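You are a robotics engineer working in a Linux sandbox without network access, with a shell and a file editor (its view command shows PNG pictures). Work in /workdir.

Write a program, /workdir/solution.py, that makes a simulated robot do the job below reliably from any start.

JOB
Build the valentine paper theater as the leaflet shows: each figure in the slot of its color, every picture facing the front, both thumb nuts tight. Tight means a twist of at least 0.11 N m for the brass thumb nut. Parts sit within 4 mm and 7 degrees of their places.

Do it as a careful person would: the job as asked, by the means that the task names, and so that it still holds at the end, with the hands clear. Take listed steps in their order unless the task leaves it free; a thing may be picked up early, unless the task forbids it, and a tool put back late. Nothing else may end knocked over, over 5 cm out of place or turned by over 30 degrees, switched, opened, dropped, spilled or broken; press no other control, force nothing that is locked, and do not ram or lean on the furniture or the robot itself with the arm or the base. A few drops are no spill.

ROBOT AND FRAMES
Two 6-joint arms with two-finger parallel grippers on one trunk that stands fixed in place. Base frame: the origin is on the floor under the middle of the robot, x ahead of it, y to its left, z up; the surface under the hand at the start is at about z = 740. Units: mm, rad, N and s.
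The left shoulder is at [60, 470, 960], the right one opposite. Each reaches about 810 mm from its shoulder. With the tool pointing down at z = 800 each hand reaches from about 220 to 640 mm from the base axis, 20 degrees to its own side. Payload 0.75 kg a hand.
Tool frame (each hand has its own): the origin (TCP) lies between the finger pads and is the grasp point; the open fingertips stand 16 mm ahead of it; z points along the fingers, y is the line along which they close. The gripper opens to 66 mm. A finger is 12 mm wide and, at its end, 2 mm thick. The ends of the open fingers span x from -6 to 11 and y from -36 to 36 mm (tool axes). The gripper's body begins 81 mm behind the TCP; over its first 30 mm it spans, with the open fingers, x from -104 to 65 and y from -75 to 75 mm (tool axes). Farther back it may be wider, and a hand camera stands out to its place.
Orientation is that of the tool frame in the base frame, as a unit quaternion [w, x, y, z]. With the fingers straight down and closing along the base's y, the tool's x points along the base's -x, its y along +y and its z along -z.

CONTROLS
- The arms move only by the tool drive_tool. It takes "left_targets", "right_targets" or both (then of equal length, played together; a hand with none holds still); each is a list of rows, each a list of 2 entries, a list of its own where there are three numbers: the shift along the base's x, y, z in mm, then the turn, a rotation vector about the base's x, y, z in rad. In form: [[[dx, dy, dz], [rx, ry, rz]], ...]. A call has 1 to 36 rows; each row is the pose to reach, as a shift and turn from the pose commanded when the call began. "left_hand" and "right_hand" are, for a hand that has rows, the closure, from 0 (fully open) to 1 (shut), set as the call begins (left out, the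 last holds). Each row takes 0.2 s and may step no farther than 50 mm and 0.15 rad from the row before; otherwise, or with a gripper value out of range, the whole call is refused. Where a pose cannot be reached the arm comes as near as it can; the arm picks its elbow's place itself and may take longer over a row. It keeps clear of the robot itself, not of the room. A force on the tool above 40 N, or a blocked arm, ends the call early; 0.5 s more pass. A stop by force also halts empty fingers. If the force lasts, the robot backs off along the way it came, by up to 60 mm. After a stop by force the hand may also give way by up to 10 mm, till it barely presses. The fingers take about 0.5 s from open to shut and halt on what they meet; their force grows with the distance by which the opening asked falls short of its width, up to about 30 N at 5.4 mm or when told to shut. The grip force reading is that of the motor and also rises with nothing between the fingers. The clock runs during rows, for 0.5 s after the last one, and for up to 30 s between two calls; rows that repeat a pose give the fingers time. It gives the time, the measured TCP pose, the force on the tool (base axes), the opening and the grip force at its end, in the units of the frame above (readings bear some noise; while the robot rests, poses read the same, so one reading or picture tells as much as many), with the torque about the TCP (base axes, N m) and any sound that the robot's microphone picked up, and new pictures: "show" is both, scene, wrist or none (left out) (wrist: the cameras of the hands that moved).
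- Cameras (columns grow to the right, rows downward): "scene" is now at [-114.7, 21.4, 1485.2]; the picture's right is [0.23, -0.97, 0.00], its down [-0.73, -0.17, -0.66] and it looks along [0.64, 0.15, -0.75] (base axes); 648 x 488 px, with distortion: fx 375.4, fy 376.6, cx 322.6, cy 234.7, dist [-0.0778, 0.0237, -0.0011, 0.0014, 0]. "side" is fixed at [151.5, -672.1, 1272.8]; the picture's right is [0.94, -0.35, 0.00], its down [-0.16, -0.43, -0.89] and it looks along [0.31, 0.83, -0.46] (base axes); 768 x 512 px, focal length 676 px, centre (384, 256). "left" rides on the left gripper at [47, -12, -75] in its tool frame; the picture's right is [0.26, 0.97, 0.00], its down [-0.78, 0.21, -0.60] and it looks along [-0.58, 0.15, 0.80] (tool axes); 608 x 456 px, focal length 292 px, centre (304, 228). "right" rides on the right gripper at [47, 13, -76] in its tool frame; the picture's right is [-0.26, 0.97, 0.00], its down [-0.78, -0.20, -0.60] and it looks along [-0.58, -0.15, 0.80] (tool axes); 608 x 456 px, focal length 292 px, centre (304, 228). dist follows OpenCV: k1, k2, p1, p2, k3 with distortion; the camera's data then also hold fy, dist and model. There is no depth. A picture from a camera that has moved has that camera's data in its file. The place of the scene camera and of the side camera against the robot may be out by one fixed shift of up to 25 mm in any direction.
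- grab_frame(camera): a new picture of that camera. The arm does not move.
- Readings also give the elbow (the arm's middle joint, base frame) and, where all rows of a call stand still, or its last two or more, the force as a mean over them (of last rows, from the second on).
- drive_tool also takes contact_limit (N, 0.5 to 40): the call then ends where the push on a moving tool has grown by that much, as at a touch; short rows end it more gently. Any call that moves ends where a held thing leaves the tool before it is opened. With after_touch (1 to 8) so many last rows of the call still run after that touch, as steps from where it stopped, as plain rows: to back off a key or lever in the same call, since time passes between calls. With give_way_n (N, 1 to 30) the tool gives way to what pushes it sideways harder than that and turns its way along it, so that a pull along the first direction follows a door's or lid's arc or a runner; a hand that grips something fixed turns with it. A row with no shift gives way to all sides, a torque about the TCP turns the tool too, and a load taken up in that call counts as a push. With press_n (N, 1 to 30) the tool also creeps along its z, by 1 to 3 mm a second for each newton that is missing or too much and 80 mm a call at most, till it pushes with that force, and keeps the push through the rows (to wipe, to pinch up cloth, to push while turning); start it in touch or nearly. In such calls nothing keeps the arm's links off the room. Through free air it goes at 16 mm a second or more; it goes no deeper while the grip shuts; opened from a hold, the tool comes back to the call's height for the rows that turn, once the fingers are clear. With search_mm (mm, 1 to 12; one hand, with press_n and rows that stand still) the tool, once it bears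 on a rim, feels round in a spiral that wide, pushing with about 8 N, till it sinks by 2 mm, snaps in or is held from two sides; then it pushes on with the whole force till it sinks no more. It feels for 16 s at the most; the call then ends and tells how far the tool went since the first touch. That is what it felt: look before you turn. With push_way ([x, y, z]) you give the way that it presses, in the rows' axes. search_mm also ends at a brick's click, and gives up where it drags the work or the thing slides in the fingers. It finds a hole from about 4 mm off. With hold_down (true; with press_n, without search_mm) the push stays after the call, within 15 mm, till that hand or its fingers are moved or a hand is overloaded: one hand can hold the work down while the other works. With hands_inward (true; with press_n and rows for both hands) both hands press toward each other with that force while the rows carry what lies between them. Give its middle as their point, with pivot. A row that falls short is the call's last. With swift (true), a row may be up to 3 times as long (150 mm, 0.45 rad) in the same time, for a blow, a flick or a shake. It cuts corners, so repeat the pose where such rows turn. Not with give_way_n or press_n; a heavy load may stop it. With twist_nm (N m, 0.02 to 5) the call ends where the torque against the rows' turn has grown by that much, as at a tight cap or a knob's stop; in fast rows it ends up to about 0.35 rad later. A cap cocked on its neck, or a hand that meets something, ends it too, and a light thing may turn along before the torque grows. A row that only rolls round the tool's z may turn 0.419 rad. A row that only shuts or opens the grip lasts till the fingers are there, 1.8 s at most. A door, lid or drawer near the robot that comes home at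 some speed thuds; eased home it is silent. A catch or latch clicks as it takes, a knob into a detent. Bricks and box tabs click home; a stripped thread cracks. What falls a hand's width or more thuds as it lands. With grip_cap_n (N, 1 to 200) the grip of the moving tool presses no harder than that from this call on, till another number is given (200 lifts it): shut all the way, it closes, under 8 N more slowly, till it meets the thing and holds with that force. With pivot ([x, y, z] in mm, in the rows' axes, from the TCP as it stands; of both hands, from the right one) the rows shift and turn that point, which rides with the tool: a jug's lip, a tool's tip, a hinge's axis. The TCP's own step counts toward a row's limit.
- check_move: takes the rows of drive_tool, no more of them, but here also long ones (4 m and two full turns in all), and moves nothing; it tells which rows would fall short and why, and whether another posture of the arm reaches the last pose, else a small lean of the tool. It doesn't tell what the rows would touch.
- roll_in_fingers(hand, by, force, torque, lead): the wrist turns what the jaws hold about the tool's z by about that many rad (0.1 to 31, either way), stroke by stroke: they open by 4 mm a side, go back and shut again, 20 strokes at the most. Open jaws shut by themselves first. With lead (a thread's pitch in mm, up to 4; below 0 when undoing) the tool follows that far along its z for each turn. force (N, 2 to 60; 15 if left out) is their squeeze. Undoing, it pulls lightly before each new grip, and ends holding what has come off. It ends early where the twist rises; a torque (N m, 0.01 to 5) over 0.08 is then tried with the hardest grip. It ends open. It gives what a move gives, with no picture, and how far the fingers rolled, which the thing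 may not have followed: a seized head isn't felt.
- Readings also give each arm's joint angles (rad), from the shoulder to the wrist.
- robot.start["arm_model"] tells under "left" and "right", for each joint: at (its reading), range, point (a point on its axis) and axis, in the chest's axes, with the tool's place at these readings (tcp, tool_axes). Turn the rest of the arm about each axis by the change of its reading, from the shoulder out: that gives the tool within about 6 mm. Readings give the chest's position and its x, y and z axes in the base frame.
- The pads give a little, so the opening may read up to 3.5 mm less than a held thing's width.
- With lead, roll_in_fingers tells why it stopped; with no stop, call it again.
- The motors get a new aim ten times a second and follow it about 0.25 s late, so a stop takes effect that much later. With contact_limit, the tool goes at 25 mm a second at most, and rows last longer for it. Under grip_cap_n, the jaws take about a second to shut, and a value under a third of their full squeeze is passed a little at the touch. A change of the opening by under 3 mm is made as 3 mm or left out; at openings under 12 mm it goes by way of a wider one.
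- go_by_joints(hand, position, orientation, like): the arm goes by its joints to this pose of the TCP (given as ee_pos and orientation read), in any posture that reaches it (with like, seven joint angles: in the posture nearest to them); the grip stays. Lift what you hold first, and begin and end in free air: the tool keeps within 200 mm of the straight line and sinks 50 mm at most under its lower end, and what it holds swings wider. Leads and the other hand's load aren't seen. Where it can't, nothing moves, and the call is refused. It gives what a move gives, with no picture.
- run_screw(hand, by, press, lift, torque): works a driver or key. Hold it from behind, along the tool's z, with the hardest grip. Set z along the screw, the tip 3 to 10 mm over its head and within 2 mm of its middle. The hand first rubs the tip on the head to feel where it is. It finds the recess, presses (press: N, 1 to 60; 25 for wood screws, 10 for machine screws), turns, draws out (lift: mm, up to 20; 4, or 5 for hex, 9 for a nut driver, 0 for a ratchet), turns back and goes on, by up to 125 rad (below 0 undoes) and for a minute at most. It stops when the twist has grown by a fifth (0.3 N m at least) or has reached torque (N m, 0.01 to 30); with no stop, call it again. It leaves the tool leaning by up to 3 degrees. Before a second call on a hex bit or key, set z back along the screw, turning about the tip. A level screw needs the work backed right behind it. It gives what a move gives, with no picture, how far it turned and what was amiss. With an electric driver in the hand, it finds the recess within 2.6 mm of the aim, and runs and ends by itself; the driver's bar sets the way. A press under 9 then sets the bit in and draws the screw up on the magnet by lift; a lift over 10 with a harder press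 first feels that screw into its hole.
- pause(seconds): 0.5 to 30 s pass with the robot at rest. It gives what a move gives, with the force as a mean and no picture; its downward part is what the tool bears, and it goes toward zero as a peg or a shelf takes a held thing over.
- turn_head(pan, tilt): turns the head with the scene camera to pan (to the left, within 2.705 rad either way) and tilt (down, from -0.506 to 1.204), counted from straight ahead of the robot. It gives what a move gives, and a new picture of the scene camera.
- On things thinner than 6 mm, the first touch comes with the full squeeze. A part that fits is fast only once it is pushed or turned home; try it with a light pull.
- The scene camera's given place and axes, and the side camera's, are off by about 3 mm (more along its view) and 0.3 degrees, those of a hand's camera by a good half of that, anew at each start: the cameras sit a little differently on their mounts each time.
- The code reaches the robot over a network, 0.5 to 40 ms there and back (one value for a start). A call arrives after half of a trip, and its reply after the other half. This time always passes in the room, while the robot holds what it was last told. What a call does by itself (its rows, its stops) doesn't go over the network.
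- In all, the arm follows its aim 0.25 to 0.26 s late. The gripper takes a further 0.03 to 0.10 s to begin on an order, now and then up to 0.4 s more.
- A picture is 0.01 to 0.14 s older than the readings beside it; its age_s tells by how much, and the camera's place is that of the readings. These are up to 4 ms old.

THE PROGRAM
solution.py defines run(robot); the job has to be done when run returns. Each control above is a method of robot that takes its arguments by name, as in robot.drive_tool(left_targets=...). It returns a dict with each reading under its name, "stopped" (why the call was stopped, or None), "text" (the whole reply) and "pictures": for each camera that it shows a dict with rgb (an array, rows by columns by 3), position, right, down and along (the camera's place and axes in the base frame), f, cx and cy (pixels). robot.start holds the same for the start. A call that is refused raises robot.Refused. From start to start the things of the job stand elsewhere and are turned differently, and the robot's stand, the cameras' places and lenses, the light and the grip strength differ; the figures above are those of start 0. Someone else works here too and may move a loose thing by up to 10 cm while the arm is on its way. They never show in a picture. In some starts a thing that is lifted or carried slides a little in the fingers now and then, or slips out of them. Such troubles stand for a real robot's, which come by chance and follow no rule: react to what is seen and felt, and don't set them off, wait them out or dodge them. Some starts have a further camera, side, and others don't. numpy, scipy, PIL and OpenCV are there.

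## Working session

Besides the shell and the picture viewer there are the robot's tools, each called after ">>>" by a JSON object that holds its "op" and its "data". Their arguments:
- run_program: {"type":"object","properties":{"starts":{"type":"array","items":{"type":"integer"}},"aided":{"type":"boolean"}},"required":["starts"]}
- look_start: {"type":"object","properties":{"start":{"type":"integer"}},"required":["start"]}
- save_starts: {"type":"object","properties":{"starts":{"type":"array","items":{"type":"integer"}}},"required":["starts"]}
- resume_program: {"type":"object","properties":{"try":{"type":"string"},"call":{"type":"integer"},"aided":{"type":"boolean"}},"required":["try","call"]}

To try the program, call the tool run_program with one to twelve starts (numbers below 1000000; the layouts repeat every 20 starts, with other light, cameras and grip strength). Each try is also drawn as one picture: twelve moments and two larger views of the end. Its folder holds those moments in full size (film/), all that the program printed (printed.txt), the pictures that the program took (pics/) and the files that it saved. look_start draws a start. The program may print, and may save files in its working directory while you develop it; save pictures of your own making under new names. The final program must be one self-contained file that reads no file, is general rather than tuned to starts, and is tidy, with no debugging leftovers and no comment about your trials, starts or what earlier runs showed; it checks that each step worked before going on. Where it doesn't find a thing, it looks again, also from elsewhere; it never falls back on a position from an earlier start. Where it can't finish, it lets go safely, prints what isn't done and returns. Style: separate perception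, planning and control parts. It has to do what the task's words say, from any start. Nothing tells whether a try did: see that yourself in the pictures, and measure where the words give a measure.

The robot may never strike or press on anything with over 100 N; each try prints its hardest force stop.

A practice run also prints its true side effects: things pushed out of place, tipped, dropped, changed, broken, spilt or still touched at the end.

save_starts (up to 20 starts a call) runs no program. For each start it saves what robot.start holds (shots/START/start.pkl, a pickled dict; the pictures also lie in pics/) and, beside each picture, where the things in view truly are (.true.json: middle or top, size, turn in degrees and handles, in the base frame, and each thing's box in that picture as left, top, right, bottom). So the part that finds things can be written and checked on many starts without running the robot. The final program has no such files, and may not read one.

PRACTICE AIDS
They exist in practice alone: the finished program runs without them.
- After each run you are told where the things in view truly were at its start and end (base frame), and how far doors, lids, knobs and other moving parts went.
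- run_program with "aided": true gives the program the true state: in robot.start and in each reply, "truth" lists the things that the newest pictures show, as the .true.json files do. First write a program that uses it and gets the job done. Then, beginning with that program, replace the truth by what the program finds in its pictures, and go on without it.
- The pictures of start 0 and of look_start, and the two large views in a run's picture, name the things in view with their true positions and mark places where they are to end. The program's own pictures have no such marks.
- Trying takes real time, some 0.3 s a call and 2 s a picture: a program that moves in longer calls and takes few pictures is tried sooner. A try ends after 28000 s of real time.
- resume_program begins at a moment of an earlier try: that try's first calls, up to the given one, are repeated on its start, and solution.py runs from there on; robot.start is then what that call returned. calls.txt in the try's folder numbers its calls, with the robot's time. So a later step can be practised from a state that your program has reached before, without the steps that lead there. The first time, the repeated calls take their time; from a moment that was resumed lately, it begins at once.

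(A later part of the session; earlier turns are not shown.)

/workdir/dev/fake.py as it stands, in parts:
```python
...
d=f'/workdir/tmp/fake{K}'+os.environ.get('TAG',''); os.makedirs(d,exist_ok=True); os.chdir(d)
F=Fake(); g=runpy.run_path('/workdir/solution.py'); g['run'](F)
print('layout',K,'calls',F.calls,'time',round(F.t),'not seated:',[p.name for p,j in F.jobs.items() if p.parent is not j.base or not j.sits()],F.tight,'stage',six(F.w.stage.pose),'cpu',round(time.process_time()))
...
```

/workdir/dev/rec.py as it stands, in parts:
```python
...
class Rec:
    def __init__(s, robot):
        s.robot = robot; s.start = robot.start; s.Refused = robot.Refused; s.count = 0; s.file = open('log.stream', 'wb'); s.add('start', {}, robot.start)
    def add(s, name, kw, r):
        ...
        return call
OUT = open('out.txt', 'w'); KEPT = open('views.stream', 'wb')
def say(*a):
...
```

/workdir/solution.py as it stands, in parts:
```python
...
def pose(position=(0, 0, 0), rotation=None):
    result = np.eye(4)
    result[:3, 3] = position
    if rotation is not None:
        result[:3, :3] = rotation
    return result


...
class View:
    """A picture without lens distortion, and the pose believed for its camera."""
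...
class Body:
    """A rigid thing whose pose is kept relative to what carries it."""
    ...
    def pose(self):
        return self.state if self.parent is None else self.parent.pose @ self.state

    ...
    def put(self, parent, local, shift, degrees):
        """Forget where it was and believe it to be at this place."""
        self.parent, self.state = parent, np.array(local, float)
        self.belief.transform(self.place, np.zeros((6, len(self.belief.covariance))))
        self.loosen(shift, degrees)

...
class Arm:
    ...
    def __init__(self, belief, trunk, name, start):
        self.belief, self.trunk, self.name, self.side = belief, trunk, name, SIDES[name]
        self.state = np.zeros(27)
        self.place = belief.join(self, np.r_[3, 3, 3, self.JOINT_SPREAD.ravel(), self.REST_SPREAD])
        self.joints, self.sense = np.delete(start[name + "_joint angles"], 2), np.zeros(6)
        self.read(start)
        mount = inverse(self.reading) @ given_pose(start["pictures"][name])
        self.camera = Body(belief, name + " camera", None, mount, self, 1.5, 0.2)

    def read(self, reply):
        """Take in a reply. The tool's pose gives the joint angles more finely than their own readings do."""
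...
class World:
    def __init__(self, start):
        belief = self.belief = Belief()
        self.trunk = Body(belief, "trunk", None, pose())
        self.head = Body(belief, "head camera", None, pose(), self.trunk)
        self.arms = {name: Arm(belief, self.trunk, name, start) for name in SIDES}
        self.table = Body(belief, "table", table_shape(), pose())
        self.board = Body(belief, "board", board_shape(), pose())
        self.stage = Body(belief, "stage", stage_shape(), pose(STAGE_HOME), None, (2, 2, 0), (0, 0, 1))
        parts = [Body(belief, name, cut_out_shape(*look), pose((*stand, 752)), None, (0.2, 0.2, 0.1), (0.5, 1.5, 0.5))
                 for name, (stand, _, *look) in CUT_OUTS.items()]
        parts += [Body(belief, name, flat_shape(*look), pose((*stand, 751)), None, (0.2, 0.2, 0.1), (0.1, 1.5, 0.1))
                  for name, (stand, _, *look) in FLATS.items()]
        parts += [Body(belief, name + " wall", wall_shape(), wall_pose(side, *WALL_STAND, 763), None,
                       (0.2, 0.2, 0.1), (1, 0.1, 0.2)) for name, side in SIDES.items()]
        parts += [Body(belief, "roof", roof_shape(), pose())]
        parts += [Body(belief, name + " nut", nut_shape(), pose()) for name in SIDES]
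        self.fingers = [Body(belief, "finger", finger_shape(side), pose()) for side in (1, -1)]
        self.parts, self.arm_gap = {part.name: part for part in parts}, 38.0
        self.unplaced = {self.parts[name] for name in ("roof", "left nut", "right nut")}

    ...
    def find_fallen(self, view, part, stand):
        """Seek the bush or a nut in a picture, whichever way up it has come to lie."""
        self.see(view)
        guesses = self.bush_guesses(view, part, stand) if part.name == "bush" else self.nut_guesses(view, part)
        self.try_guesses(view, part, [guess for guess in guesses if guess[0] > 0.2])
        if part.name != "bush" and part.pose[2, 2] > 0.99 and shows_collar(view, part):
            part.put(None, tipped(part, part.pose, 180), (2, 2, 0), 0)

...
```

View /workdir/runs/032_start1021/film.png

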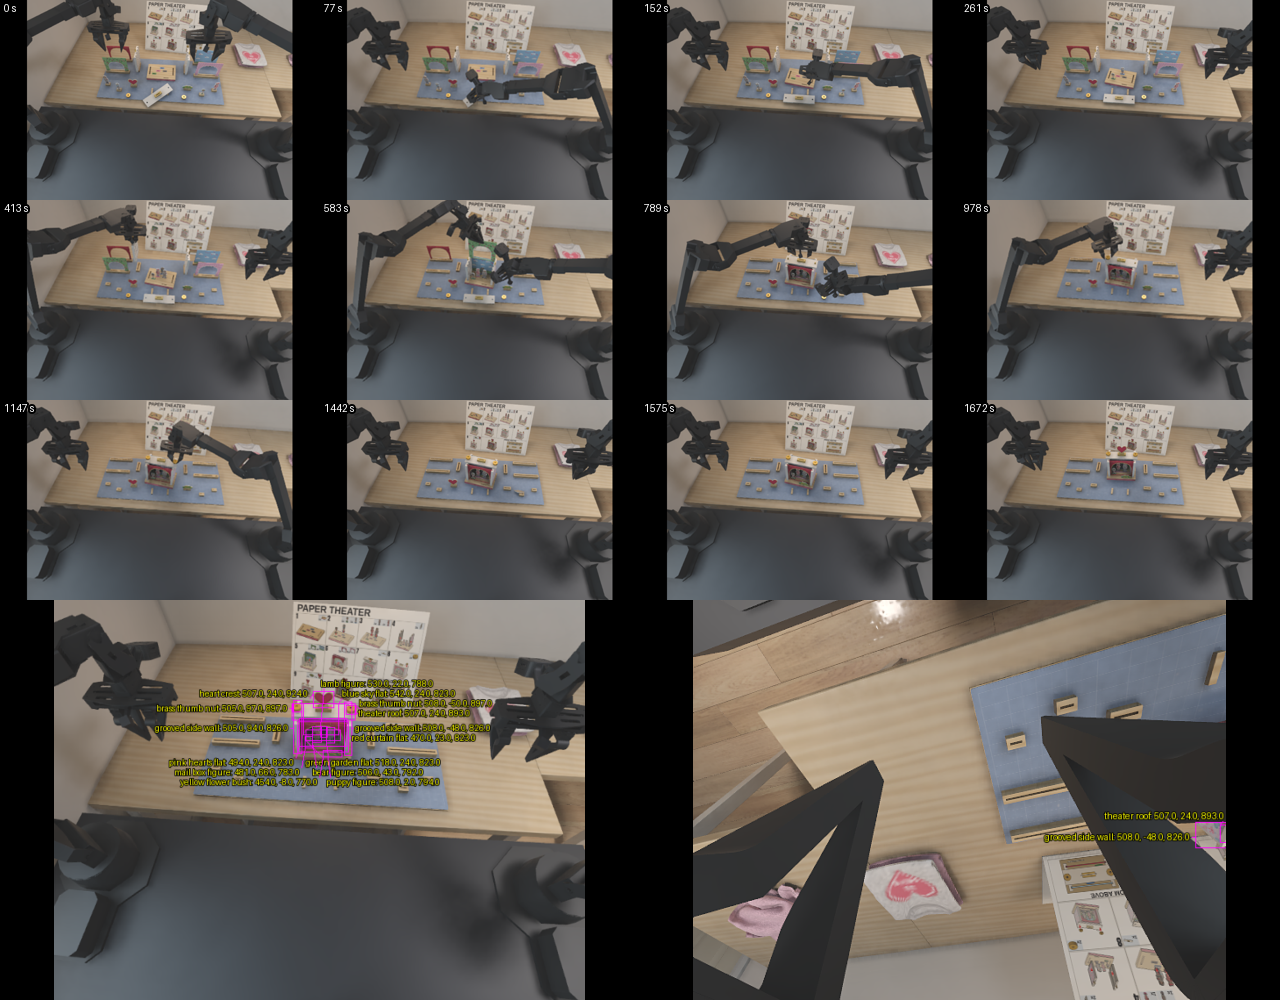

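```bash
cd /workdir; export OMP_NUM_THREADS=1 OPENBLAS_NUM_THREADS=1; cat > tmp/u.py <<'E'
import pickle,cv2,numpy as np
exec(open('/workdir/solution.py').read())
def stream(p):
    out=[]; f=open(p,'rb')
    try:
        while 1: out.append(pickle.load(f))
    except EOFError: return out
for s,k,nm,want in ((340,72,'left nut',-1),(350,42,'left nut',-1),(350,104,'left nut',1)):
    d='/workdir/runs/031_start%d/'%s; L=stream(d+'log.stream'); K=dict(stream(d+'views.stream'))
    w=World(dict(L[0][2])); B={b.name:b for b in w.belief.members if isinstance(b,Body)}; w.unplaced=set(w.parts.values())
    for n,p in K[k]['bodies'].items():
        if n!=nm: B[n].put(None,p,0,0); w.unplaced.discard(B[n])
    p=dict(list(L[k][2]['pictures'].values())[0]); p['rgb']=cv2.imdecode(p['rgb'],-1)
    part=w.parts[nm]; w.find_fallen(View(p,Body(w.belief,'cam',None,K[k]['pose'],None,3,0.5)),part,pose())
    print(s,k,part not in w.unplaced,part.pose[:3,3].round(1),round(part.pose[2,2],2),'want',want)
E
python3 tmp/u.py; cat tmp/f1.txt tmp/f2.txt; cp -r src bak/src_033; cp solution.py bak/solution_033.py
```

```text
340 72 True [-122.5  157.5  760. ] -1.0 want -1
350 42 True [-130.8  172.8  760. ] -1.0 want -1
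350 104 True [-129.7  138.4  748. ] 1.0 want 1
  FAKE call 71 MOVE right nut 
```

>>> {"op": "run_program", "data": {"starts": [1024,1025,1027,1028,1029,1030,1031,1032,1033,1034]}}

```text
start 1024: the program ran to its end; ended at 1427 s after 702 calls; force stops 0; side effects: none; picture: runs/033_start1024/film.png
truly, at the start (base frame, mm): grooved side wall middle [535.0, 171.0, 826.0], turned -90.0 degrees; grooved side wall middle [535.0, -125.0, 826.0], turned 90.0 degrees; blue sky flat middle [590.0, -249.0, 810.0], turned -90.0 degrees; green garden flat middle [492.0, 295.0, 810.0], turned -90.0 degrees; pink hearts flat middle [490.0, -249.0, 810.0], turned -90.0 degrees; red curtain flat middle [590.0, 295.0, 810.0], turned -90.0 degrees; bear figure middle [390.0, -287.0, 790.0], turned -90.0 degrees; puppy figure middle [390.0, 332.0, 792.0], turned -90.0 degrees; lamb figure middle [355.0, 258.0, 786.0], turned -90.0 degrees; mail box figure middle [355.0, -212.0, 781.0], turned -90.0 degrees; yellow flower bush middle [390.0, -132.0, 768.0], turned -90.0 degrees; theater roof middle [289.0, 35.0, 756.0], turned 82.0 degrees; heart crest middle [390.0, 178.0, 783.0], turned -90.0 degrees; brass thumb nut middle [351.0, 184.0, 754.0], turned -56.0 degrees; brass thumb nut middle [334.0, -129.0, 754.0], turned -134.0 degrees; blue project board middle [460.0, 23.0, 752.0], turned -90.0 degrees
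truly, at the end (base frame, mm): grooved side wall middle [499.0, 86.0, 826.0], turned -93.0 degrees; grooved side wall middle [492.0, -55.0, 827.0], turned 87.0 degrees; blue sky flat middle [531.0, 13.0, 823.0], turned -93.0 degrees; green garden flat middle [507.0, 15.0, 823.0], turned -93.0 degrees; pink hearts flat middle [483.0, 16.0, 823.0], turned -93.0 degrees; red curtain flat middle [460.0, 17.0, 823.0], turned -93.0 degrees; bear figure middle [496.0, 35.0, 792.0], turned -93.0 degrees; puppy figure middle [494.0, -6.0, 794.0], turned -93.0 degrees; lamb figure middle [519.0, 12.0, 788.0], turned -93.0 degrees; mail box figure middle [473.0, 59.0, 783.0], turned -93.0 degrees; yellow flower bush middle [442.0, -12.0, 770.0], turned -93.0 degrees; theater roof middle [495.0, 15.0, 893.0], turned -92.0 degrees; heart crest middle [495.0, 15.0, 924.0], turned -92.0 degrees; brass thumb nut middle [499.0, 88.0, 897.0], turned -120.0 degrees; brass thumb nut middle [492.0, -58.0, 897.0], turned -174.0 degrees
The theater is built.

start 1025: the program ran to its end; ended at 1713 s after 832 calls; force stops 0; side effects: none; picture: runs/033_start1025/film.png
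truly, at the start (base frame, mm): grooved side wall middle [585.0, 171.0, 826.0], turned -90.0 degrees; grooved side wall middle [585.0, -125.0, 826.0], turned 90.0 degrees; blue sky flat middle [640.0, -249.0, 810.0], turned -90.0 degrees; green garden flat middle [542.0, 295.0, 810.0], turned -90.0 degrees; pink hearts flat middle [540.0, -249.0, 810.0], turned -90.0 degrees; red curtain flat middle [640.0, 295.0, 810.0], turned -90.0 degrees; bear figure middle [440.0, -287.0, 790.0], turned -90.0 degrees; puppy figure middle [440.0, 332.0, 792.0], turned -90.0 degrees; lamb figure middle [405.0, 258.0, 786.0], turned -90.0 degrees; mail box figure middle [405.0, -212.0, 781.0], turned -90.0 degrees; yellow flower bush middle [440.0, -132.0, 768.0], turned -90.0 degrees; theater roof middle [390.0, 56.0, 765.0], turned 13.0 degrees; heart crest middle [440.0, 178.0, 783.0], turned -90.0 degrees; brass thumb nut middle [370.0, 223.0, 754.0], turned 120.0 degrees; brass thumb nut middle [380.0, -112.0, 754.0], turned -90.0 degrees; blue project board middle [510.0, 23.0, 752.0], turned -90.0 degrees
truly, at the end (base frame, mm): grooved side wall middle [545.0, 77.0, 827.0], turned -94.0 degrees; grooved side wall middle [535.0, -64.0, 826.0], turned 85.0 degrees; blue sky flat middle [576.0, 4.0, 823.0], turned -94.0 degrees; green garden flat middle [552.0, 5.0, 823.0], turned -94.0 degrees; pink hearts flat middle [528.0, 7.0, 823.0], turned -94.0 degrees; red curtain flat middle [504.0, 9.0, 823.0], turned -94.0 degrees; bear figure middle [541.0, 26.0, 792.0], turned -94.0 degrees; puppy figure middle [538.0, -14.0, 794.0], turned -94.0 degrees; lamb figure middle [564.0, 3.0, 788.0], turned -94.0 degrees; mail box figure middle [519.0, 51.0, 783.0], turned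 -94.0 degrees; yellow flower bush middle [486.0, -20.0, 770.0], turned -94.0 degrees; theater roof middle [540.0, 7.0, 893.0], turned 87.0 degrees; heart crest middle [540.0, 7.0, 924.0], turned -93.0 degrees; brass thumb nut middle [545.0, 79.0, 897.0], turned 79.0 degrees; brass thumb nut middle [535.0, -67.0, 897.0], turned -149.0 degrees
The theater is built.

start 1027: the program ran to its end; ended at 1595 s after 781 calls; force stops 0; side effects: none; picture: runs/033_start1027/film.png
truly, at the start (base frame, mm): grooved side wall middle [535.0, 121.0, 826.0], turned -90.0 degrees; grooved side wall middle [535.0, -175.0, 826.0], turned 90.0 degrees; blue sky flat middle [590.0, -299.0, 810.0], turned -90.0 degrees; green garden flat middle [492.0, 245.0, 810.0], turned -90.0 degrees; pink hearts flat middle [490.0, -299.0, 810.0], turned -90.0 degrees; red curtain flat middle [590.0, 245.0, 810.0], turned -90.0 degrees; bear figure middle [390.0, -337.0, 790.0], turned -90.0 degrees; puppy figure middle [390.0, 282.0, 792.0], turned -90.0 degrees; lamb figure middle [355.0, 208.0, 786.0], turned -90.0 degrees; mail box figure middle [355.0, -262.0, 781.0], turned -90.0 degrees; yellow flower bush middle [390.0, -182.0, 768.0], turned -90.0 degrees; theater roof middle [351.0, -31.0, 766.0], turned -112.0 degrees; heart crest middle [390.0, 128.0, 783.0], turned -90.0 degrees; brass thumb nut middle [330.0, 108.0, 754.0], turned -90.0 degrees; brass thumb nut middle [314.0, -192.0, 754.0], turned 36.0 degrees; blue project board middle [460.0, -27.0, 752.0], turned -90.0 degrees
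truly, at the end (base frame, mm): grooved side wall middle [496.0, 34.0, 826.0], turned -92.0 degrees; grooved side wall middle [491.0, -108.0, 826.0], turned 88.0 degrees; blue sky flat middle [529.0, -39.0, 823.0], turned -92.0 degrees; green garden flat middle [505.0, -38.0, 823.0], turned -92.0 degrees; pink hearts flat middle [481.0, -37.0, 823.0], turned -92.0 degrees; red curtain flat middle [458.0, -36.0, 823.0], turned -92.0 degrees; bear figure middle [495.0, -17.0, 792.0], turned -92.0 degrees; puppy figure middle [493.0, -58.0, 794.0], turned -92.0 degrees; lamb figure middle [517.0, -40.0, 788.0], turned -92.0 degrees; mail box figure middle [471.0, 7.0, 783.0], turned -92.0 degrees; yellow flower bush middle [440.0, -65.0, 770.0], turned -92.0 degrees; theater roof middle [494.0, -38.0, 893.0], turned -93.0 degrees; heart crest middle [494.0, -37.0, 924.0], turned -93.0 degrees; brass thumb nut middle [497.0, 36.0, 897.0], turned -140.0 degrees; brass thumb nut middle [491.0, -111.0, 897.0], turned 28.0 degrees
The theater is built.

start 1028: the program ran to its end; ended at 1443 s after 720 calls; force stops 0; side effects: none; picture: runs/033_start1028/film.png
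truly, at the start (base frame, mm): grooved side wall middle [535.0, 121.0, 826.0], turned -90.0 degrees; grooved side wall middle [535.0, -175.0, 826.0], turned 90.0 degrees; blue sky flat middle [590.0, -299.0, 810.0], turned -90.0 degrees; green garden flat middle [492.0, 245.0, 810.0], turned -90.0 degrees; pink hearts flat middle [490.0, -299.0, 810.0], turned -90.0 degrees; red curtain flat middle [590.0, 245.0, 810.0], turned -90.0 degrees; bear figure middle [390.0, -337.0, 790.0], turned -90.0 degrees; puppy figure middle [390.0, 282.0, 792.0], turned -90.0 degrees; lamb figure middle [355.0, 208.0, 786.0], turned -90.0 degrees; mail box figure middle [355.0, -262.0, 781.0], turned -90.0 degrees; yellow flower bush middle [390.0, -182.0, 768.0], turned -90.0 degrees; theater roof middle [360.0, -27.0, 766.0], turned -90.0 degrees; heart crest middle [390.0, 128.0, 783.0], turned -90.0 degrees; brass thumb nut middle [330.0, 108.0, 754.0], turned -90.0 degrees; brass thumb nut middle [330.0, -162.0, 754.0], turned -90.0 degrees; blue project board middle [460.0, -27.0, 752.0], turned -90.0 degrees
truly, at the end (base frame, mm): grooved side wall middle [496.0, 34.0, 826.0], turned -92.0 degrees; grooved side wall middle [491.0, -109.0, 826.0], turned 88.0 degrees; blue sky flat middle [529.0, -39.0, 823.0], turned -92.0 degrees; green garden flat middle [505.0, -38.0, 823.0], turned -92.0 degrees; pink hearts flat middle [481.0, -37.0, 823.0], turned -92.0 degrees; red curtain flat middle [458.0, -36.0, 823.0], turned -92.0 degrees; bear figure middle [494.0, -18.0, 792.0], turned -92.0 degrees; puppy figure middle [493.0, -58.0, 794.0], turned -92.0 degrees; lamb figure middle [517.0, -40.0, 788.0], turned -92.0 degrees; mail box figure middle [471.0, 6.0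, 783.0], turned -92.0 degrees; yellow flower bush middle [440.0, -65.0, 770.0], turned -92.0 degrees; theater roof middle [494.0, -36.0, 893.0], turned -91.0 degrees; heart crest middle [494.0, -36.0, 924.0], turned -91.0 degrees; brass thumb nut middle [496.0, 36.0, 897.0], turned -140.0 degrees; brass thumb nut middle [491.0, -111.0, 897.0], turned -152.0 degrees
The theater is built.

start 1029: the program ran to its end; ended at 1659 s after 828 calls; force stops 0; side effects: none; picture: runs/033_start1029/film.png
truly, at the start (base frame, mm): grooved side wall middle [535.0, 221.0, 826.0], turned -90.0 degrees; grooved side wall middle [535.0, -75.0, 826.0], turned 90.0 degrees; blue sky flat middle [590.0, -199.0, 810.0], turned -90.0 degrees; green garden flat middle [492.0, 345.0, 810.0], turned -90.0 degrees; pink hearts flat middle [490.0, -199.0, 810.0], turned -90.0 degrees; red curtain flat middle [590.0, 345.0, 810.0], turned -90.0 degrees; bear figure middle [390.0, -237.0, 790.0], turned -90.0 degrees; puppy figure middle [390.0, 382.0, 792.0], turned -90.0 degrees; lamb figure middle [355.0, 308.0, 786.0], turned -90.0 degrees; mail box figure middle [355.0, -162.0, 781.0], turned -90.0 degrees; yellow flower bush middle [390.0, -82.0, 768.0], turned -90.0 degrees; theater roof middle [315.0, 69.0, 761.0], turned -94.0 degrees; heart crest middle [390.0, 228.0, 783.0], turned -90.0 degrees; brass thumb nut middle [330.0, 208.0, 754.0], turned -90.0 degrees; brass thumb nut middle [330.0, -62.0, 754.0], turned -90.0 degrees; blue project board middle [460.0, 73.0, 752.0], turned -90.0 degrees
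truly, at the end (base frame, mm): grooved side wall middle [507.0, 139.0, 826.0], turned -98.0 degrees; grooved side wall middle [488.0, -1.0, 826.0], turned 81.0 degrees; blue sky flat middle [533.0, 63.0, 823.0], turned -98.0 degrees; green garden flat middle [509.0, 67.0, 823.0], turned -98.0 degrees; pink hearts flat middle [485.0, 71.0, 823.0], turned -98.0 degrees; red curtain flat middle [463.0, 75.0, 823.0], turned -98.0 degrees; bear figure middle [501.0, 89.0, 792.0], turned -98.0 degrees; puppy figure middle [495.0, 49.0, 794.0], turned -98.0 degrees; lamb figure middle [521.0, 64.0, 788.0], turned -98.0 degrees; mail box figure middle [480.0, 115.0, 783.0], turned -98.0 degrees; yellow flower bush middle [442.0, 47.0, 770.0], turned -98.0 degrees; theater roof middle [498.0, 69.0, 893.0], turned 83.0 degrees; heart crest middle [498.0, 69.0, 924.0], turned -97.0 degrees; brass thumb nut middle [508.0, 142.0, 897.0], turned -108.0 degrees; brass thumb nut middle [488.0, -3.0, 897.0], turned -132.0 degrees
Trouble: the left arm stopped: stopped in row 7 (left hand): the held thing left the tool; the commanded pose is now the measured one
The theater is built.

start 1030: the program ran to its end; ended at 1615 s after 794 calls; force stops 0; side effects: none; picture: runs/033_start1030/film.png
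truly, at the start (base frame, mm): grooved side wall middle [585.0, 171.0, 826.0], turned -90.0 degrees; grooved side wall middle [585.0, -125.0, 826.0], turned 90.0 degrees; blue sky flat middle [640.0, -249.0, 810.0], turned -90.0 degrees; green garden flat middle [542.0, 295.0, 810.0], turned -90.0 degrees; pink hearts flat middle [540.0, -249.0, 810.0], turned -90.0 degrees; red curtain flat middle [640.0, 295.0, 810.0], turned -90.0 degrees; bear figure middle [440.0, -287.0, 790.0], turned -90.0 degrees; puppy figure middle [440.0, 332.0, 792.0], turned -90.0 degrees; lamb figure middle [405.0, 258.0, 786.0], turned -90.0 degrees; mail box figure middle [405.0, -212.0, 781.0], turned -90.0 degrees; yellow flower bush middle [440.0, -132.0, 768.0], turned -90.0 degrees; theater roof middle [410.0, 23.0, 766.0], turned -90.0 degrees; heart crest middle [440.0, 178.0, 783.0], turned -90.0 degrees; brass thumb nut middle [391.0, 146.0, 754.0], turned 144.0 degrees; brass thumb nut middle [377.0, -159.0, 754.0], turned 98.0 degrees; blue project board middle [510.0, 23.0, 752.0], turned -90.0 degrees
truly, at the end (base frame, mm): grooved side wall middle [549.0, 85.0, 826.0], turned -93.0 degrees; grooved side wall middle [543.0, -56.0, 826.0], turned 87.0 degrees; blue sky flat middle [582.0, 13.0, 823.0], turned -93.0 degrees; green garden flat middle [558.0, 14.0, 823.0], turned -93.0 degrees; pink hearts flat middle [534.0, 15.0, 823.0], turned -93.0 degrees; red curtain flat middle [510.0, 16.0, 823.0], turned -93.0 degrees; bear figure middle [547.0, 34.0, 792.0], turned -93.0 degrees; puppy figure middle [545.0, -6.0, 794.0], turned -93.0 degrees; lamb figure middle [570.0, 11.0, 788.0], turned -93.0 degrees; mail box figure middle [524.0, 59.0, 783.0],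 turned -93.0 degrees; yellow flower bush middle [492.0, -13.0, 770.0], turned -93.0 degrees; theater roof middle [547.0, 15.0, 893.0], turned -92.0 degrees; heart crest middle [547.0, 16.0, 924.0], turned -92.0 degrees; brass thumb nut middle [550.0, 88.0, 897.0], turned 81.0 degrees; brass thumb nut middle [543.0, -58.0, 897.0], turned 54.0 degrees
The theater is built.

start 1031: the program ran to its end; ended at 1678 s after 819 calls; force stops 0; side effects: none; picture: runs/033_start1031/film.png
truly, at the start (base frame, mm): grooved side wall middle [535.0, 221.0, 826.0], turned -90.0 degrees; grooved side wall middle [535.0, -75.0, 826.0], turned 90.0 degrees; blue sky flat middle [590.0, -199.0, 810.0], turned -90.0 degrees; green garden flat middle [492.0, 345.0, 810.0], turned -90.0 degrees; pink hearts flat middle [490.0, -199.0, 810.0], turned -90.0 degrees; red curtain flat middle [590.0, 345.0, 810.0], turned -90.0 degrees; bear figure middle [390.0, -237.0, 790.0], turned -90.0 degrees; puppy figure middle [390.0, 382.0, 792.0], turned -90.0 degrees; lamb figure middle [355.0, 308.0, 786.0], turned -90.0 degrees; mail box figure middle [355.0, -162.0, 781.0], turned -90.0 degrees; yellow flower bush middle [390.0, -82.0, 768.0], turned -90.0 degrees; theater roof middle [295.0, 68.0, 757.0], turned -86.0 degrees; heart crest middle [390.0, 228.0, 783.0], turned -90.0 degrees; brass thumb nut middle [334.0, 262.0, 754.0], turned 146.0 degrees; brass thumb nut middle [330.0, -62.0, 754.0], turned -90.0 degrees; blue project board middle [460.0, 73.0, 752.0], turned -90.0 degrees
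truly, at the end (base frame, mm): grooved side wall middle [488.0, 131.0, 826.0], turned -93.0 degrees; grooved side wall middle [481.0, -11.0, 826.0], turned 87.0 degrees; blue sky flat middle [520.0, 59.0, 823.0], turned -93.0 degrees; green garden flat middle [496.0, 60.0, 823.0], turned -93.0 degrees; pink hearts flat middle [472.0, 61.0, 823.0], turned -92.0 degrees; red curtain flat middle [449.0, 63.0, 823.0], turned -92.0 degrees; bear figure middle [485.0, 80.0, 792.0], turned -93.0 degrees; puppy figure middle [486.0, 40.0, 794.0], turned -93.0 degrees; lamb figure middle [508.0, 57.0, 788.0], turned -93.0 degrees; mail box figure middle [462.0, 104.0, 783.0], turned -92.0 degrees; yellow flower bush middle [431.0, 32.0, 770.0], turned -93.0 degrees; theater roof middle [485.0, 59.0, 893.0], turned 87.0 degrees; heart crest middle [485.0, 59.0, 924.0], turned -93.0 degrees; brass thumb nut middle [488.0, 134.0, 897.0], turned -99.0 degrees; brass thumb nut middle [481.0, -13.0, 897.0], turned -133.0 degrees
Trouble: the bush does not go in
The theater is built.

start 1032: the program ran to its end; ended at 1437 s after 725 calls; force stops 0; side effects: none; picture: runs/033_start1032/film.png
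truly, at the start (base frame, mm): grooved side wall middle [535.0, 121.0, 826.0], turned -90.0 degrees; grooved side wall middle [535.0, -175.0, 826.0], turned 90.0 degrees; blue sky flat middle [590.0, -299.0, 810.0], turned -90.0 degrees; green garden flat middle [492.0, 245.0, 810.0], turned -90.0 degrees; pink hearts flat middle [490.0, -299.0, 810.0], turned -90.0 degrees; red curtain flat middle [590.0, 245.0, 810.0], turned -90.0 degrees; bear figure middle [390.0, -337.0, 790.0], turned -90.0 degrees; puppy figure middle [390.0, 282.0, 792.0], turned -90.0 degrees; lamb figure middle [355.0, 208.0, 786.0], turned -90.0 degrees; mail box figure middle [355.0, -262.0, 781.0], turned -90.0 degrees; yellow flower bush middle [390.0, -182.0, 768.0], turned -90.0 degrees; theater roof middle [360.0, -27.0, 766.0], turned -90.0 degrees; heart crest middle [390.0, 128.0, 783.0], turned -90.0 degrees; brass thumb nut middle [330.0, 108.0, 754.0], turned -90.0 degrees; brass thumb nut middle [330.0, -162.0, 754.0], turned -90.0 degrees; blue project board middle [460.0, -27.0, 752.0], turned -90.0 degrees
truly, at the end (base frame, mm): grooved side wall middle [495.0, 34.0, 826.0], turned -92.0 degrees; grooved side wall middle [491.0, -108.0, 826.0], turned 87.0 degrees; blue sky flat middle [529.0, -38.0, 823.0], turned -92.0 degrees; green garden flat middle [505.0, -37.0, 823.0], turned -92.0 degrees; pink hearts flat middle [481.0, -36.0, 823.0], turned -92.0 degrees; red curtain flat middle [457.0, -35.0, 823.0], turned -92.0 degrees; bear figure middle [494.0, -17.0, 792.0], turned -92.0 degrees; puppy figure middle [492.0, -57.0, 794.0], turned -92.0 degrees; lamb figure middle [517.0, -40.0, 788.0], turned -92.0 degrees; mail box figure middle [471.0, 7.0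, 783.0], turned -92.0 degrees; yellow flower bush middle [440.0, -65.0, 770.0], turned -92.0 degrees; theater roof middle [493.0, -38.0, 893.0], turned -92.0 degrees; heart crest middle [493.0, -37.0, 924.0], turned -92.0 degrees; brass thumb nut middle [496.0, 37.0, 897.0], turned -139.0 degrees; brass thumb nut middle [490.0, -110.0, 897.0], turned -150.0 degrees
The theater is built.

start 1033: the program ran to its end; ended at 1462 s after 731 calls; force stops 0; side effects: none; picture: runs/033_start1033/film.png
truly, at the start (base frame, mm): grooved side wall middle [535.0, 121.0, 826.0], turned -90.0 degrees; grooved side wall middle [535.0, -175.0, 826.0], turned 90.0 degrees; blue sky flat middle [590.0, -299.0, 810.0], turned -90.0 degrees; green garden flat middle [492.0, 245.0, 810.0], turned -90.0 degrees; pink hearts flat middle [490.0, -299.0, 810.0], turned -90.0 degrees; red curtain flat middle [590.0, 245.0, 810.0], turned -90.0 degrees; bear figure middle [390.0, -337.0, 790.0], turned -90.0 degrees; puppy figure middle [390.0, 282.0, 792.0], turned -90.0 degrees; lamb figure middle [355.0, 208.0, 786.0], turned -90.0 degrees; mail box figure middle [355.0, -262.0, 781.0], turned -90.0 degrees; yellow flower bush middle [390.0, -182.0, 768.0], turned -90.0 degrees; theater roof middle [360.0, -27.0, 766.0], turned -90.0 degrees; heart crest middle [390.0, 128.0, 783.0], turned -90.0 degrees; brass thumb nut middle [323.0, 118.0, 754.0], turned -54.0 degrees; brass thumb nut middle [330.0, -162.0, 754.0], turned -90.0 degrees; blue project board middle [460.0, -27.0, 752.0], turned -90.0 degrees
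truly, at the end (base frame, mm): grooved side wall middle [496.0, 33.0, 826.0], turned -93.0 degrees; grooved side wall middle [489.0, -108.0, 826.0], turned 86.0 degrees; blue sky flat middle [528.0, -39.0, 823.0], turned -93.0 degrees; green garden flat middle [504.0, -38.0, 823.0], turned -93.0 degrees; pink hearts flat middle [480.0, -36.0, 823.0], turned -93.0 degrees; red curtain flat middle [457.0, -35.0, 823.0], turned -93.0 degrees; bear figure middle [494.0, -18.0, 792.0], turned -93.0 degrees; puppy figure middle [491.0, -58.0, 794.0], turned -93.0 degrees; lamb figure middle [516.0, -40.0, 788.0], turned -93.0 degrees; mail box figure middle [471.0, 7.0, 783.0], turned -93.0 degrees; yellow flower bush middle [438.0, -65.0, 770.0], turned -93.0 degrees; theater roof middle [493.0, -37.0, 893.0], turned -93.0 degrees; heart crest middle [493.0, -37.0, 924.0], turned -93.0 degrees; brass thumb nut middle [496.0, 36.0, 897.0], turned -57.0 degrees; brass thumb nut middle [488.0, -111.0, 897.0], turned -150.0 degrees
The theater is built.

start 1034: the program ran to its end; ended at 644 s after 316 calls; force stops 0; side effects: none; picture: runs/033_start1034/film.png
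truly, at the start (base frame, mm): grooved side wall middle [585.0, 171.0, 826.0], turned -90.0 degrees; grooved side wall middle [585.0, -125.0, 826.0], turned 90.0 degrees; blue sky flat middle [640.0, -249.0, 810.0], turned -90.0 degrees; green garden flat middle [542.0, 295.0, 810.0], turned -90.0 degrees; pink hearts flat middle [540.0, -249.0, 810.0], turned -90.0 degrees; red curtain flat middle [640.0, 295.0, 810.0], turned -90.0 degrees; bear figure middle [440.0, -287.0, 790.0], turned -90.0 degrees; puppy figure middle [440.0, 332.0, 792.0], turned -90.0 degrees; lamb figure middle [405.0, 258.0, 786.0], turned -90.0 degrees; mail box figure middle [405.0, -212.0, 781.0], turned -90.0 degrees; yellow flower bush middle [440.0, -132.0, 768.0], turned -90.0 degrees; theater roof middle [410.0, 23.0, 766.0], turned -90.0 degrees; heart crest middle [440.0, 178.0, 783.0], turned -90.0 degrees; brass thumb nut middle [380.0, 158.0, 754.0], turned -90.0 degrees; brass thumb nut middle [385.0, -150.0, 754.0], turned -34.0 degrees; blue project board middle [510.0, 23.0, 752.0], turned -90.0 degrees
truly, at the end (base frame, mm): grooved side wall middle [512.0, 98.0, 826.0], turned -89.0 degrees; grooved side wall middle [514.0, -44.0, 826.0], turned 90.0 degrees; blue sky flat middle [627.0, 21.0, 756.0], turned 180.0 degrees; green garden flat middle [542.0, 295.0, 810.0], turned -90.0 degrees; pink hearts flat middle [540.0, -249.0, 810.0], turned -90.0 degrees; red curtain flat middle [640.0, 295.0, 810.0], turned -90.0 degrees; bear figure middle [512.0, 46.0, 792.0], turned -89.0 degrees; puppy figure middle [513.0, 5.0, 794.0], turned -89.0 degrees; lamb figure middle [536.0, 25.0, 788.0], turned -89.0 degrees; mail box figure middle [488.0, 69.0, 783.0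], turned -89.0 degrees; yellow flower bush middle [440.0, -132.0, 768.0], turned -90.0 degrees; theater roof middle [410.0, 23.0, 766.0], turned -90.0 degrees; heart crest middle [440.0, 178.0, 783.0], turned -90.0 degrees; brass thumb nut middle [380.0, 158.0, 754.0], turned -90.0 degrees; brass thumb nut middle [385.0, -150.0, 754.0], turned -34.0 degrees
Trouble: the blue flat does not sit at its place
Trouble: the blue flat is not where it was seen
Trouble: the blue flat is not on the stage
Trouble: the blue flat is not to be seen
Trouble: the blue flat is not to be seen
Trouble: the blue flat is not to be seen
Trouble: the blue flat is not to be seen
Trouble: gave up
Not done: blue flat, green flat, pink flat, red flat, roof, left nut, right nut, bush, heart
```

```bash
cd /workdir; cmp solution.py bak/solution_033.py && cmp solution.py runs/033_start1024/solution.py && echo "solution.py is the tried file"; cat tmp/f1.txt tmp/f2.txt; ls runs/033_start1034/film; ls runs/033_start1034/pics | grep png | tail -45 | tr '\n' ' '; sed -n 245,300p runs/033_start1034/calls.txt | tr '\n' ';'
```

```text
solution.py is the tried file
  FAKE call 71 MOVE right nut 
  FAKE call 232 DROP left nut 
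Trouble: the left nut left the fingers
  FAKE let go left nut [ -45.4  246.7  759.2   36.8 -112.4  101.8] back up
  FAKE call 257 TOUCH left board -1.1
  FAKE let go left nut [-45.1 242.6 750.2  18.8 -36.8 121.6] back up
  FAKE let go left nut [-44.7 240.1 746.3   0.    0.1  96.2] face up
The theater is built.
layout 2 calls 489 time 1176 not seated: [] {'left nut': np.float64(0.28), 'right nut': np.float64(0.28)} stage [ 39.1   0.1 764.    0.    0.    0.1] cpu 306
rss 177
  FAKE call 99 SLIDE left wall 
  FAKE call 169 TOUCH left blue flat -1.0
  FAKE call 341 DROP right nut 
Trouble: the right nut left the fingers
  FAKE call 428 DROP bush 
Trouble: the bush left the fingers
  FAKE call 438 TOUCH right board -1.5
  FAKE let go bush [-117.8 -153.2  747.8  -90.9   52.6   90.8] face up
Trouble: no free way for the right hand
  FAKE call 488 TOUCH left red flat -1.4
The theater is built.
layout 13 calls 497 time 1191 not seated: [] {'left nut': np.float64(0.28), 'right nut': np.float64(0.37)} stage [ 38.7  -0.1 764.    0.    0.   -0.2] cpu 331
rss 176
00_0s.png
01_35s.png
02_100s.png
03_145s.png
04_200s.png
05_278s.png
06_347s.png
07_473s.png
08_609s.png
09_638s.png
10_642s.png
11_644s.png
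229_left.png 234_right.png 235_left.png 238_right.png 239_left.png 240_scene.png 245_right.png 247_right.png 259_left.png 260_right.png 262_left.png 263_right.png 266_left.png 267_right.png 272_left.png 273_right.png 276_left.png 277_right.png 278_scene.png 283_right.png 285_right.png 294_left.png 295_right.png 297_left.png 298_right.png 309_left.png 310_right.png 313_left.png 314_right.png 321_scene.png 323_left.png 326_right.png 328_scene.png 330_right.png 335_scene.png 337_left.png 341_right.png 344_scene.png 345_scene.png 346_scene.png 347_scene.png 348_scene.png 349_scene.png 350_scene.png 351_scene.png 245 472.2 s grab_frame;246 473.2 s grab_frame;247 481.6 s drive_tool;248 483.6 s drive_tool;249 488.8 s drive_tool;250 490.7 s drive_tool;251 490.7 s grab_frame;252 492.8 s drive_tool;253 492.8 s grab_frame;254 494.8 s drive_tool;255 496.2 s drive_tool;256 498.3 s drive_tool;257 501.1 s drive_tool;258 503.6 s drive_tool;259 504.9 s drive_tool;260 509.0 s drive_tool;261 509.0 s grab_frame;262 509.1 s grab_frame;263 511.0 s drive_tool;264 511.0 s grab_frame;265 511.0 s grab_frame;266 513.9 s drive_tool;267 515.0 s drive_tool;268 516.3 s drive_tool;269 517.9 s drive_tool;270 519.6 s drive_tool;271 521.9 s drive_tool;272 524.2 s drive_tool;273 526.3 s drive_tool;274 527.5 s drive_tool;275 527.5 s grab_frame;276 527.5 s grab_frame;277 530.3 s drive_tool;278 532.3 s drive_tool;279 532.3 s grab_frame;280 533.2 s grab_frame;281 534.8 s drive_tool;282 536.7 s drive_tool;283 538.0 s drive_tool;284 539.9 s drive_tool;285 543.7 s drive_tool;286 548.4 s drive_tool;287 548.4 s grab_frame;288 556.0 s drive_tool;289 556.0 s grab_frame;290 561.9 s drive_tool;291 567.0 s drive_tool;292 567.0 s grab_frame;293 572.9 s drive_tool;294 572.9 s grab_frame;295 600.1 s drive_tool;296 600.1 s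 grab_frame;297 601.9 s drive_tool;298 603.8 s drive_tool;299 608.6 s drive_tool;300 608.6 s grab_frame;
```

View /workdir/runs/033_start1034/film.png

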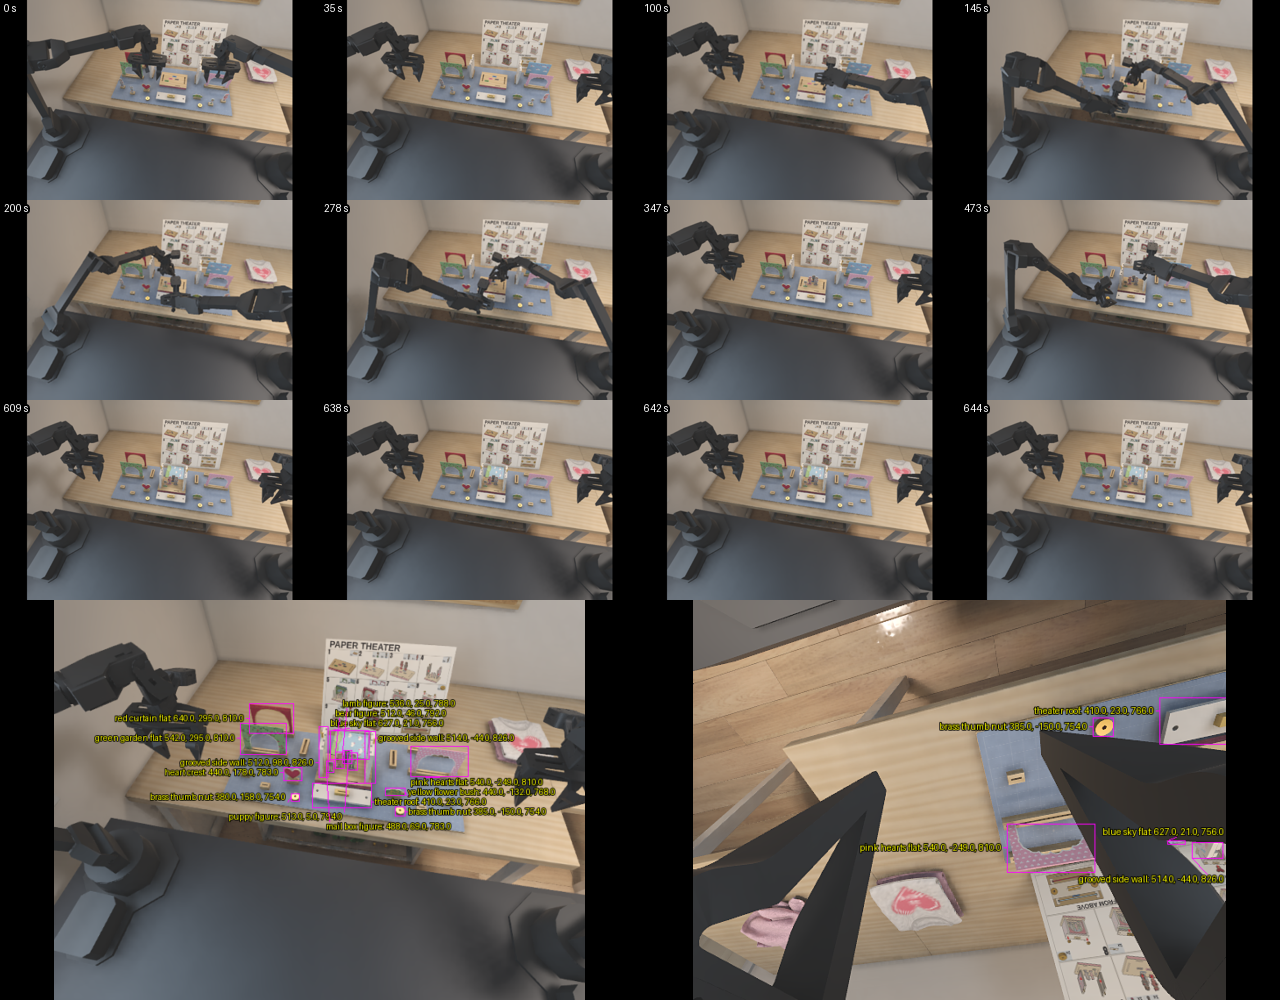

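```bash
cd /workdir; export OMP_NUM_THREADS=1 OPENBLAS_NUM_THREADS=1; python3 - <<'E'
import cv2,numpy as np,glob,re
d='runs/033_start1034/pics/'
T=[]
for n in ('294_left','297_left','309_left','313_left','295_right','298_right','310_right','314_right','323_left','326_right','330_right','337_left'):
    im=cv2.imread(d+n+'.png'); 
    if n[:3] not in ('',): im=cv2.resize(cv2.rotate(im,cv2.ROTATE_180),(400,300))
    cv2.putText(im,n,(5,20),0,0.6,(0,255,255),2); T.append(im)
cv2.imwrite('tmp/o.png',np.vstack([np.hstack(T[i:i+4]) for i in (0,4,8)]))
E
cat runs/033_start1029/printed.txt; grep -n "go_by_joints" runs/033_start1029/calls.txt; ls runs/033_start1029/film
```

```text
Trouble: the left arm stopped: stopped in row 7 (left hand): the held thing left the tool; the commanded pose is now the measured one
The theater is built.
1:1 2.2 s go_by_joints
2:2 3.0 s go_by_joints
404:404 718.9 s go_by_joints
00_0s.png
01_78s.png
02_163s.png
03_258s.png
04_374s.png
05_605s.png
06_733s.png
07_905s.png
08_1070s.png
09_1319s.png
10_1623s.png
11_1659s.png
```

View /workdir/tmp/o.png

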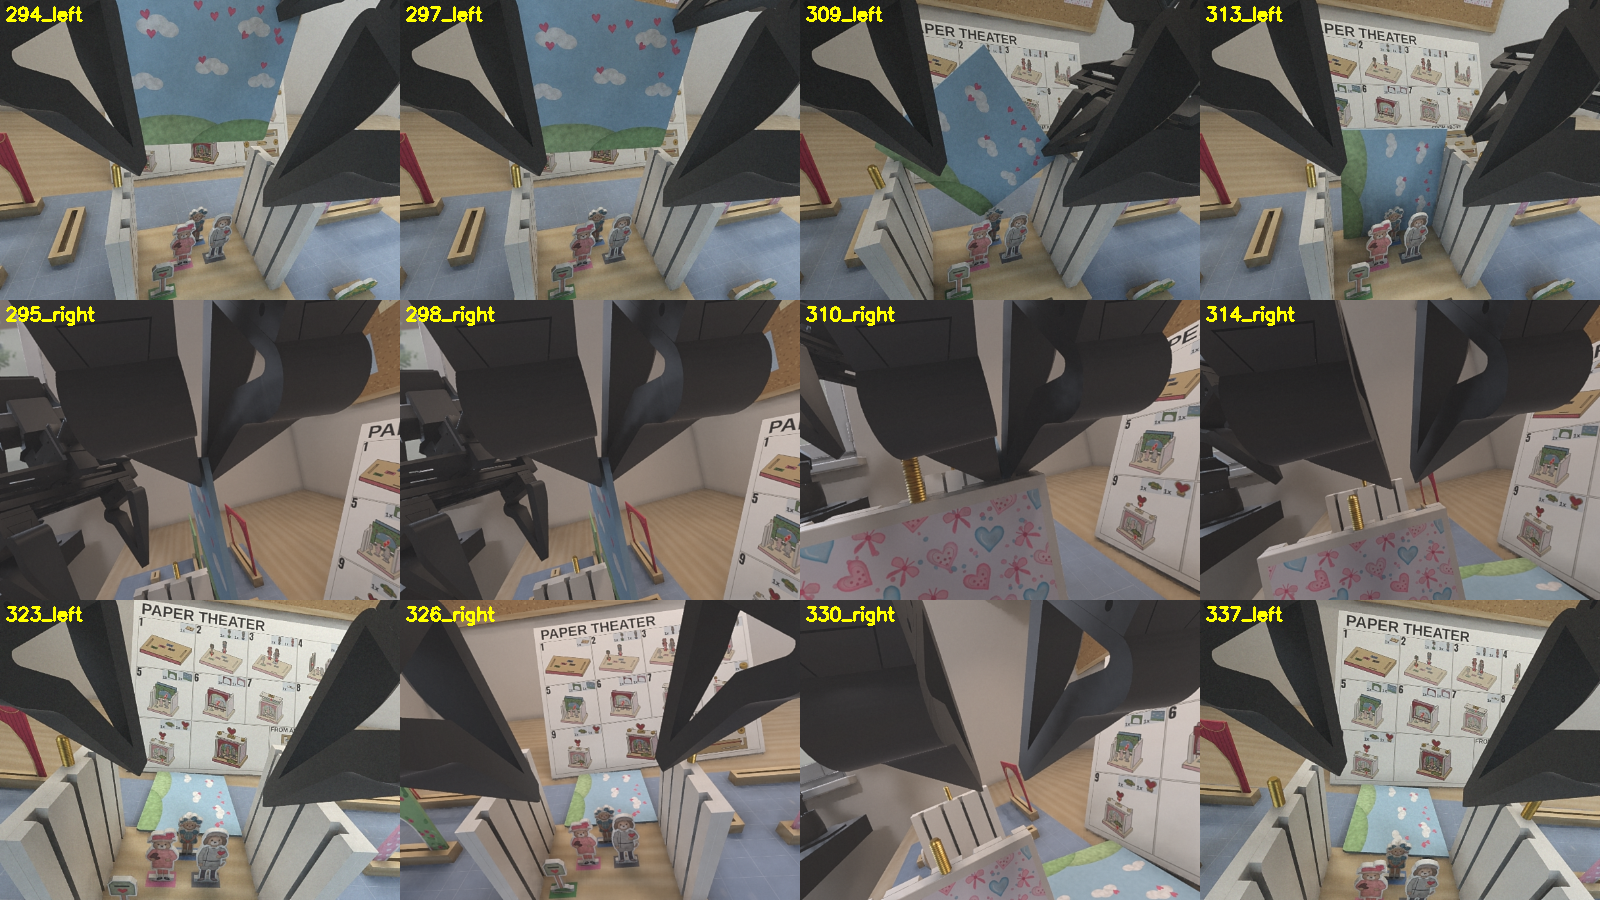

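```bash
cd /workdir; export OMP_NUM_THREADS=1 OPENBLAS_NUM_THREADS=1; cat > tmp/ends.py <<'E'
import numpy as np
# order: wallL wallR blue green pink red bear puppy lamb mail bush roof heart nutL nutR ; x y z turn
E={1024:"499 86 826 -93;492 -55 827 87;531 13 823 -93;507 15 823 -93;483 16 823 -93;460 17 823 -93;496 35 792 -93;494 -6 794 -93;519 12 788 -93;473 59 783 -93;442 -12 770 -93;495 15 893 -92;495 15 924 -92;499 88 897 0;492 -58 897 0",
1025:"545 77 827 -94;535 -64 826 85;576 4 823 -94;552 5 823 -94;528 7 823 -94;504 9 823 -94;541 26 792 -94;538 -14 794 -94;564 3 788 -94;519 51 783 -94;486 -20 770 -94;540 7 893 87;540 7 924 -93;545 79 897 0;535 -67 897 0",
1027:"496 34 826 -92;491 -108 826 88;529 -39 823 -92;505 -38 823 -92;481 -37 823 -92;458 -36 823 -92;495 -17 792 -92;493 -58 794 -92;517 -40 788 -92;471 7 783 -92;440 -65 770 -92;494 -38 893 -93;494 -37 924 -93;497 36 897 0;491 -111 897 0",
1028:"496 34 826 -92;491 -109 826 88;529 -39 823 -92;505 -38 823 -92;481 -37 823 -92;458 -36 823 -92;494 -18 792 -92;493 -58 794 -92;517 -40 788 -92;471 6 783 -92;440 -65 770 -92;494 -36 893 -91;494 -36 924 -91;496 36 897 0;491 -111 897 0",
1029:"507 139 826 -98;488 -1 826 81;533 63 823 -98;509 67 823 -98;485 71 823 -98;463 75 823 -98;501 89 792 -98;495 49 794 -98;521 64 788 -98;480 115 783 -98;442 47 770 -98;498 69 893 83;498 69 924 -97;508 142 897 0;488 -3 897 0",
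1030:"549 85 826 -93;543 -56 826 87;582 13 823 -93;558 14 823 -93;534 15 823 -93;510 16 823 -93;547 34 792 -93;545 -6 794 -93;570 11 788 -93;524 59 783 -93;492 -13 770 -93;547 15 893 -92;547 16 924 -92;550 88 897 0;543 -58 897 0",
1031:"488 131 826 -93;481 -11 826 87;520 59 823 -93;496 60 823 -93;472 61 823 -92;449 63 823 -92;485 80 792 -93;486 40 794 -93;508 57 788 -93;462 104 783 -92;431 32 770 -93;485 59 893 87;485 59 924 -93;488 134 897 0;481 -13 897 0",
1032:"495 34 826 -92;491 -108 826 87;529 -38 823 -92;505 -37 823 -92;481 -36 823 -92;457 -35 823 -92;494 -17 792 -92;492 -57 794 -92;517 -40 788 -92;471 7 783 -92;440 -65 770 -92;493 -38 893 -92;493 -37 924 -92;496 37 897 0;490 -110 897 0",
1033:"496 33 826 -93;489 -108 826 86;528 -39 823 -93;504 -38 823 -93;480 -36 823 -93;457 -35 823 -93;494 -18 792 -93;491 -58 794 -93;516 -40 788 -93;471 7 783 -93;438 -65 770 -93;493 -37 893 -93;493 -37 924 -93;496 36 897 0;488 -111 897 0"}
W=np.array([(4,71,826),(4,-71,826),(40,0,823),(16,0,823),(-8,0,823),(-32,0,823),(4,20,792),(4,-20,794),(28,-2,788),(-20,43,783),(-48.3,-30,770),(4,0,893),(4,0,924),(4,73.5,897),(4,-73.5,897)],float)
for s,t in E.items():
    P=np.array([r.split() for r in t.split(';')],float); d=P[0,:2]-P[1,:2]; a=np.arctan2(-d[0],d[1]); R=np.array([[np.cos(a),-np.sin(a)],[np.sin(a),np.cos(a)]])
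    q=(P[:,:2]-(P[0,:2]+P[1,:2])/2)@R+(4,0); e=np.linalg.norm(np.c_[q,P[:,2]]-W,axis=1)
    cards=[2,3,4,5,6,7,8,9,10,12]; turn=np.abs(P[cards,3]+90-np.degrees(a)).max()
    print(s,'worst offset %.1f mm, worst card turn %.1f deg, theater turned %.0f deg'%(e.max(),turn,np.degrees(a)))
E
python3 tmp/ends.py
```

```text
1024 worst offset 1.6 mm, worst card turn 0.8 deg, theater turned -3 deg
1025 worst offset 1.1 mm, worst card turn 1.1 deg, theater turned -4 deg
1027 worst offset 1.1 mm, worst card turn 1.0 deg, theater turned -2 deg
1028 worst offset 1.6 mm, worst card turn 1.0 deg, theater turned -2 deg
1029 worst offset 1.6 mm, worst card turn 0.7 deg, theater turned -8 deg
1030 worst offset 1.8 mm, worst card turn 0.6 deg, theater turned -2 deg
1031 worst offset 2.5 mm, worst card turn 0.8 deg, theater turned -3 deg
1032 worst offset 1.1 mm, worst card turn 0.4 deg, theater turned -2 deg
1033 worst offset 1.0 mm, worst card turn 0.2 deg, theater turned -3 deg
```

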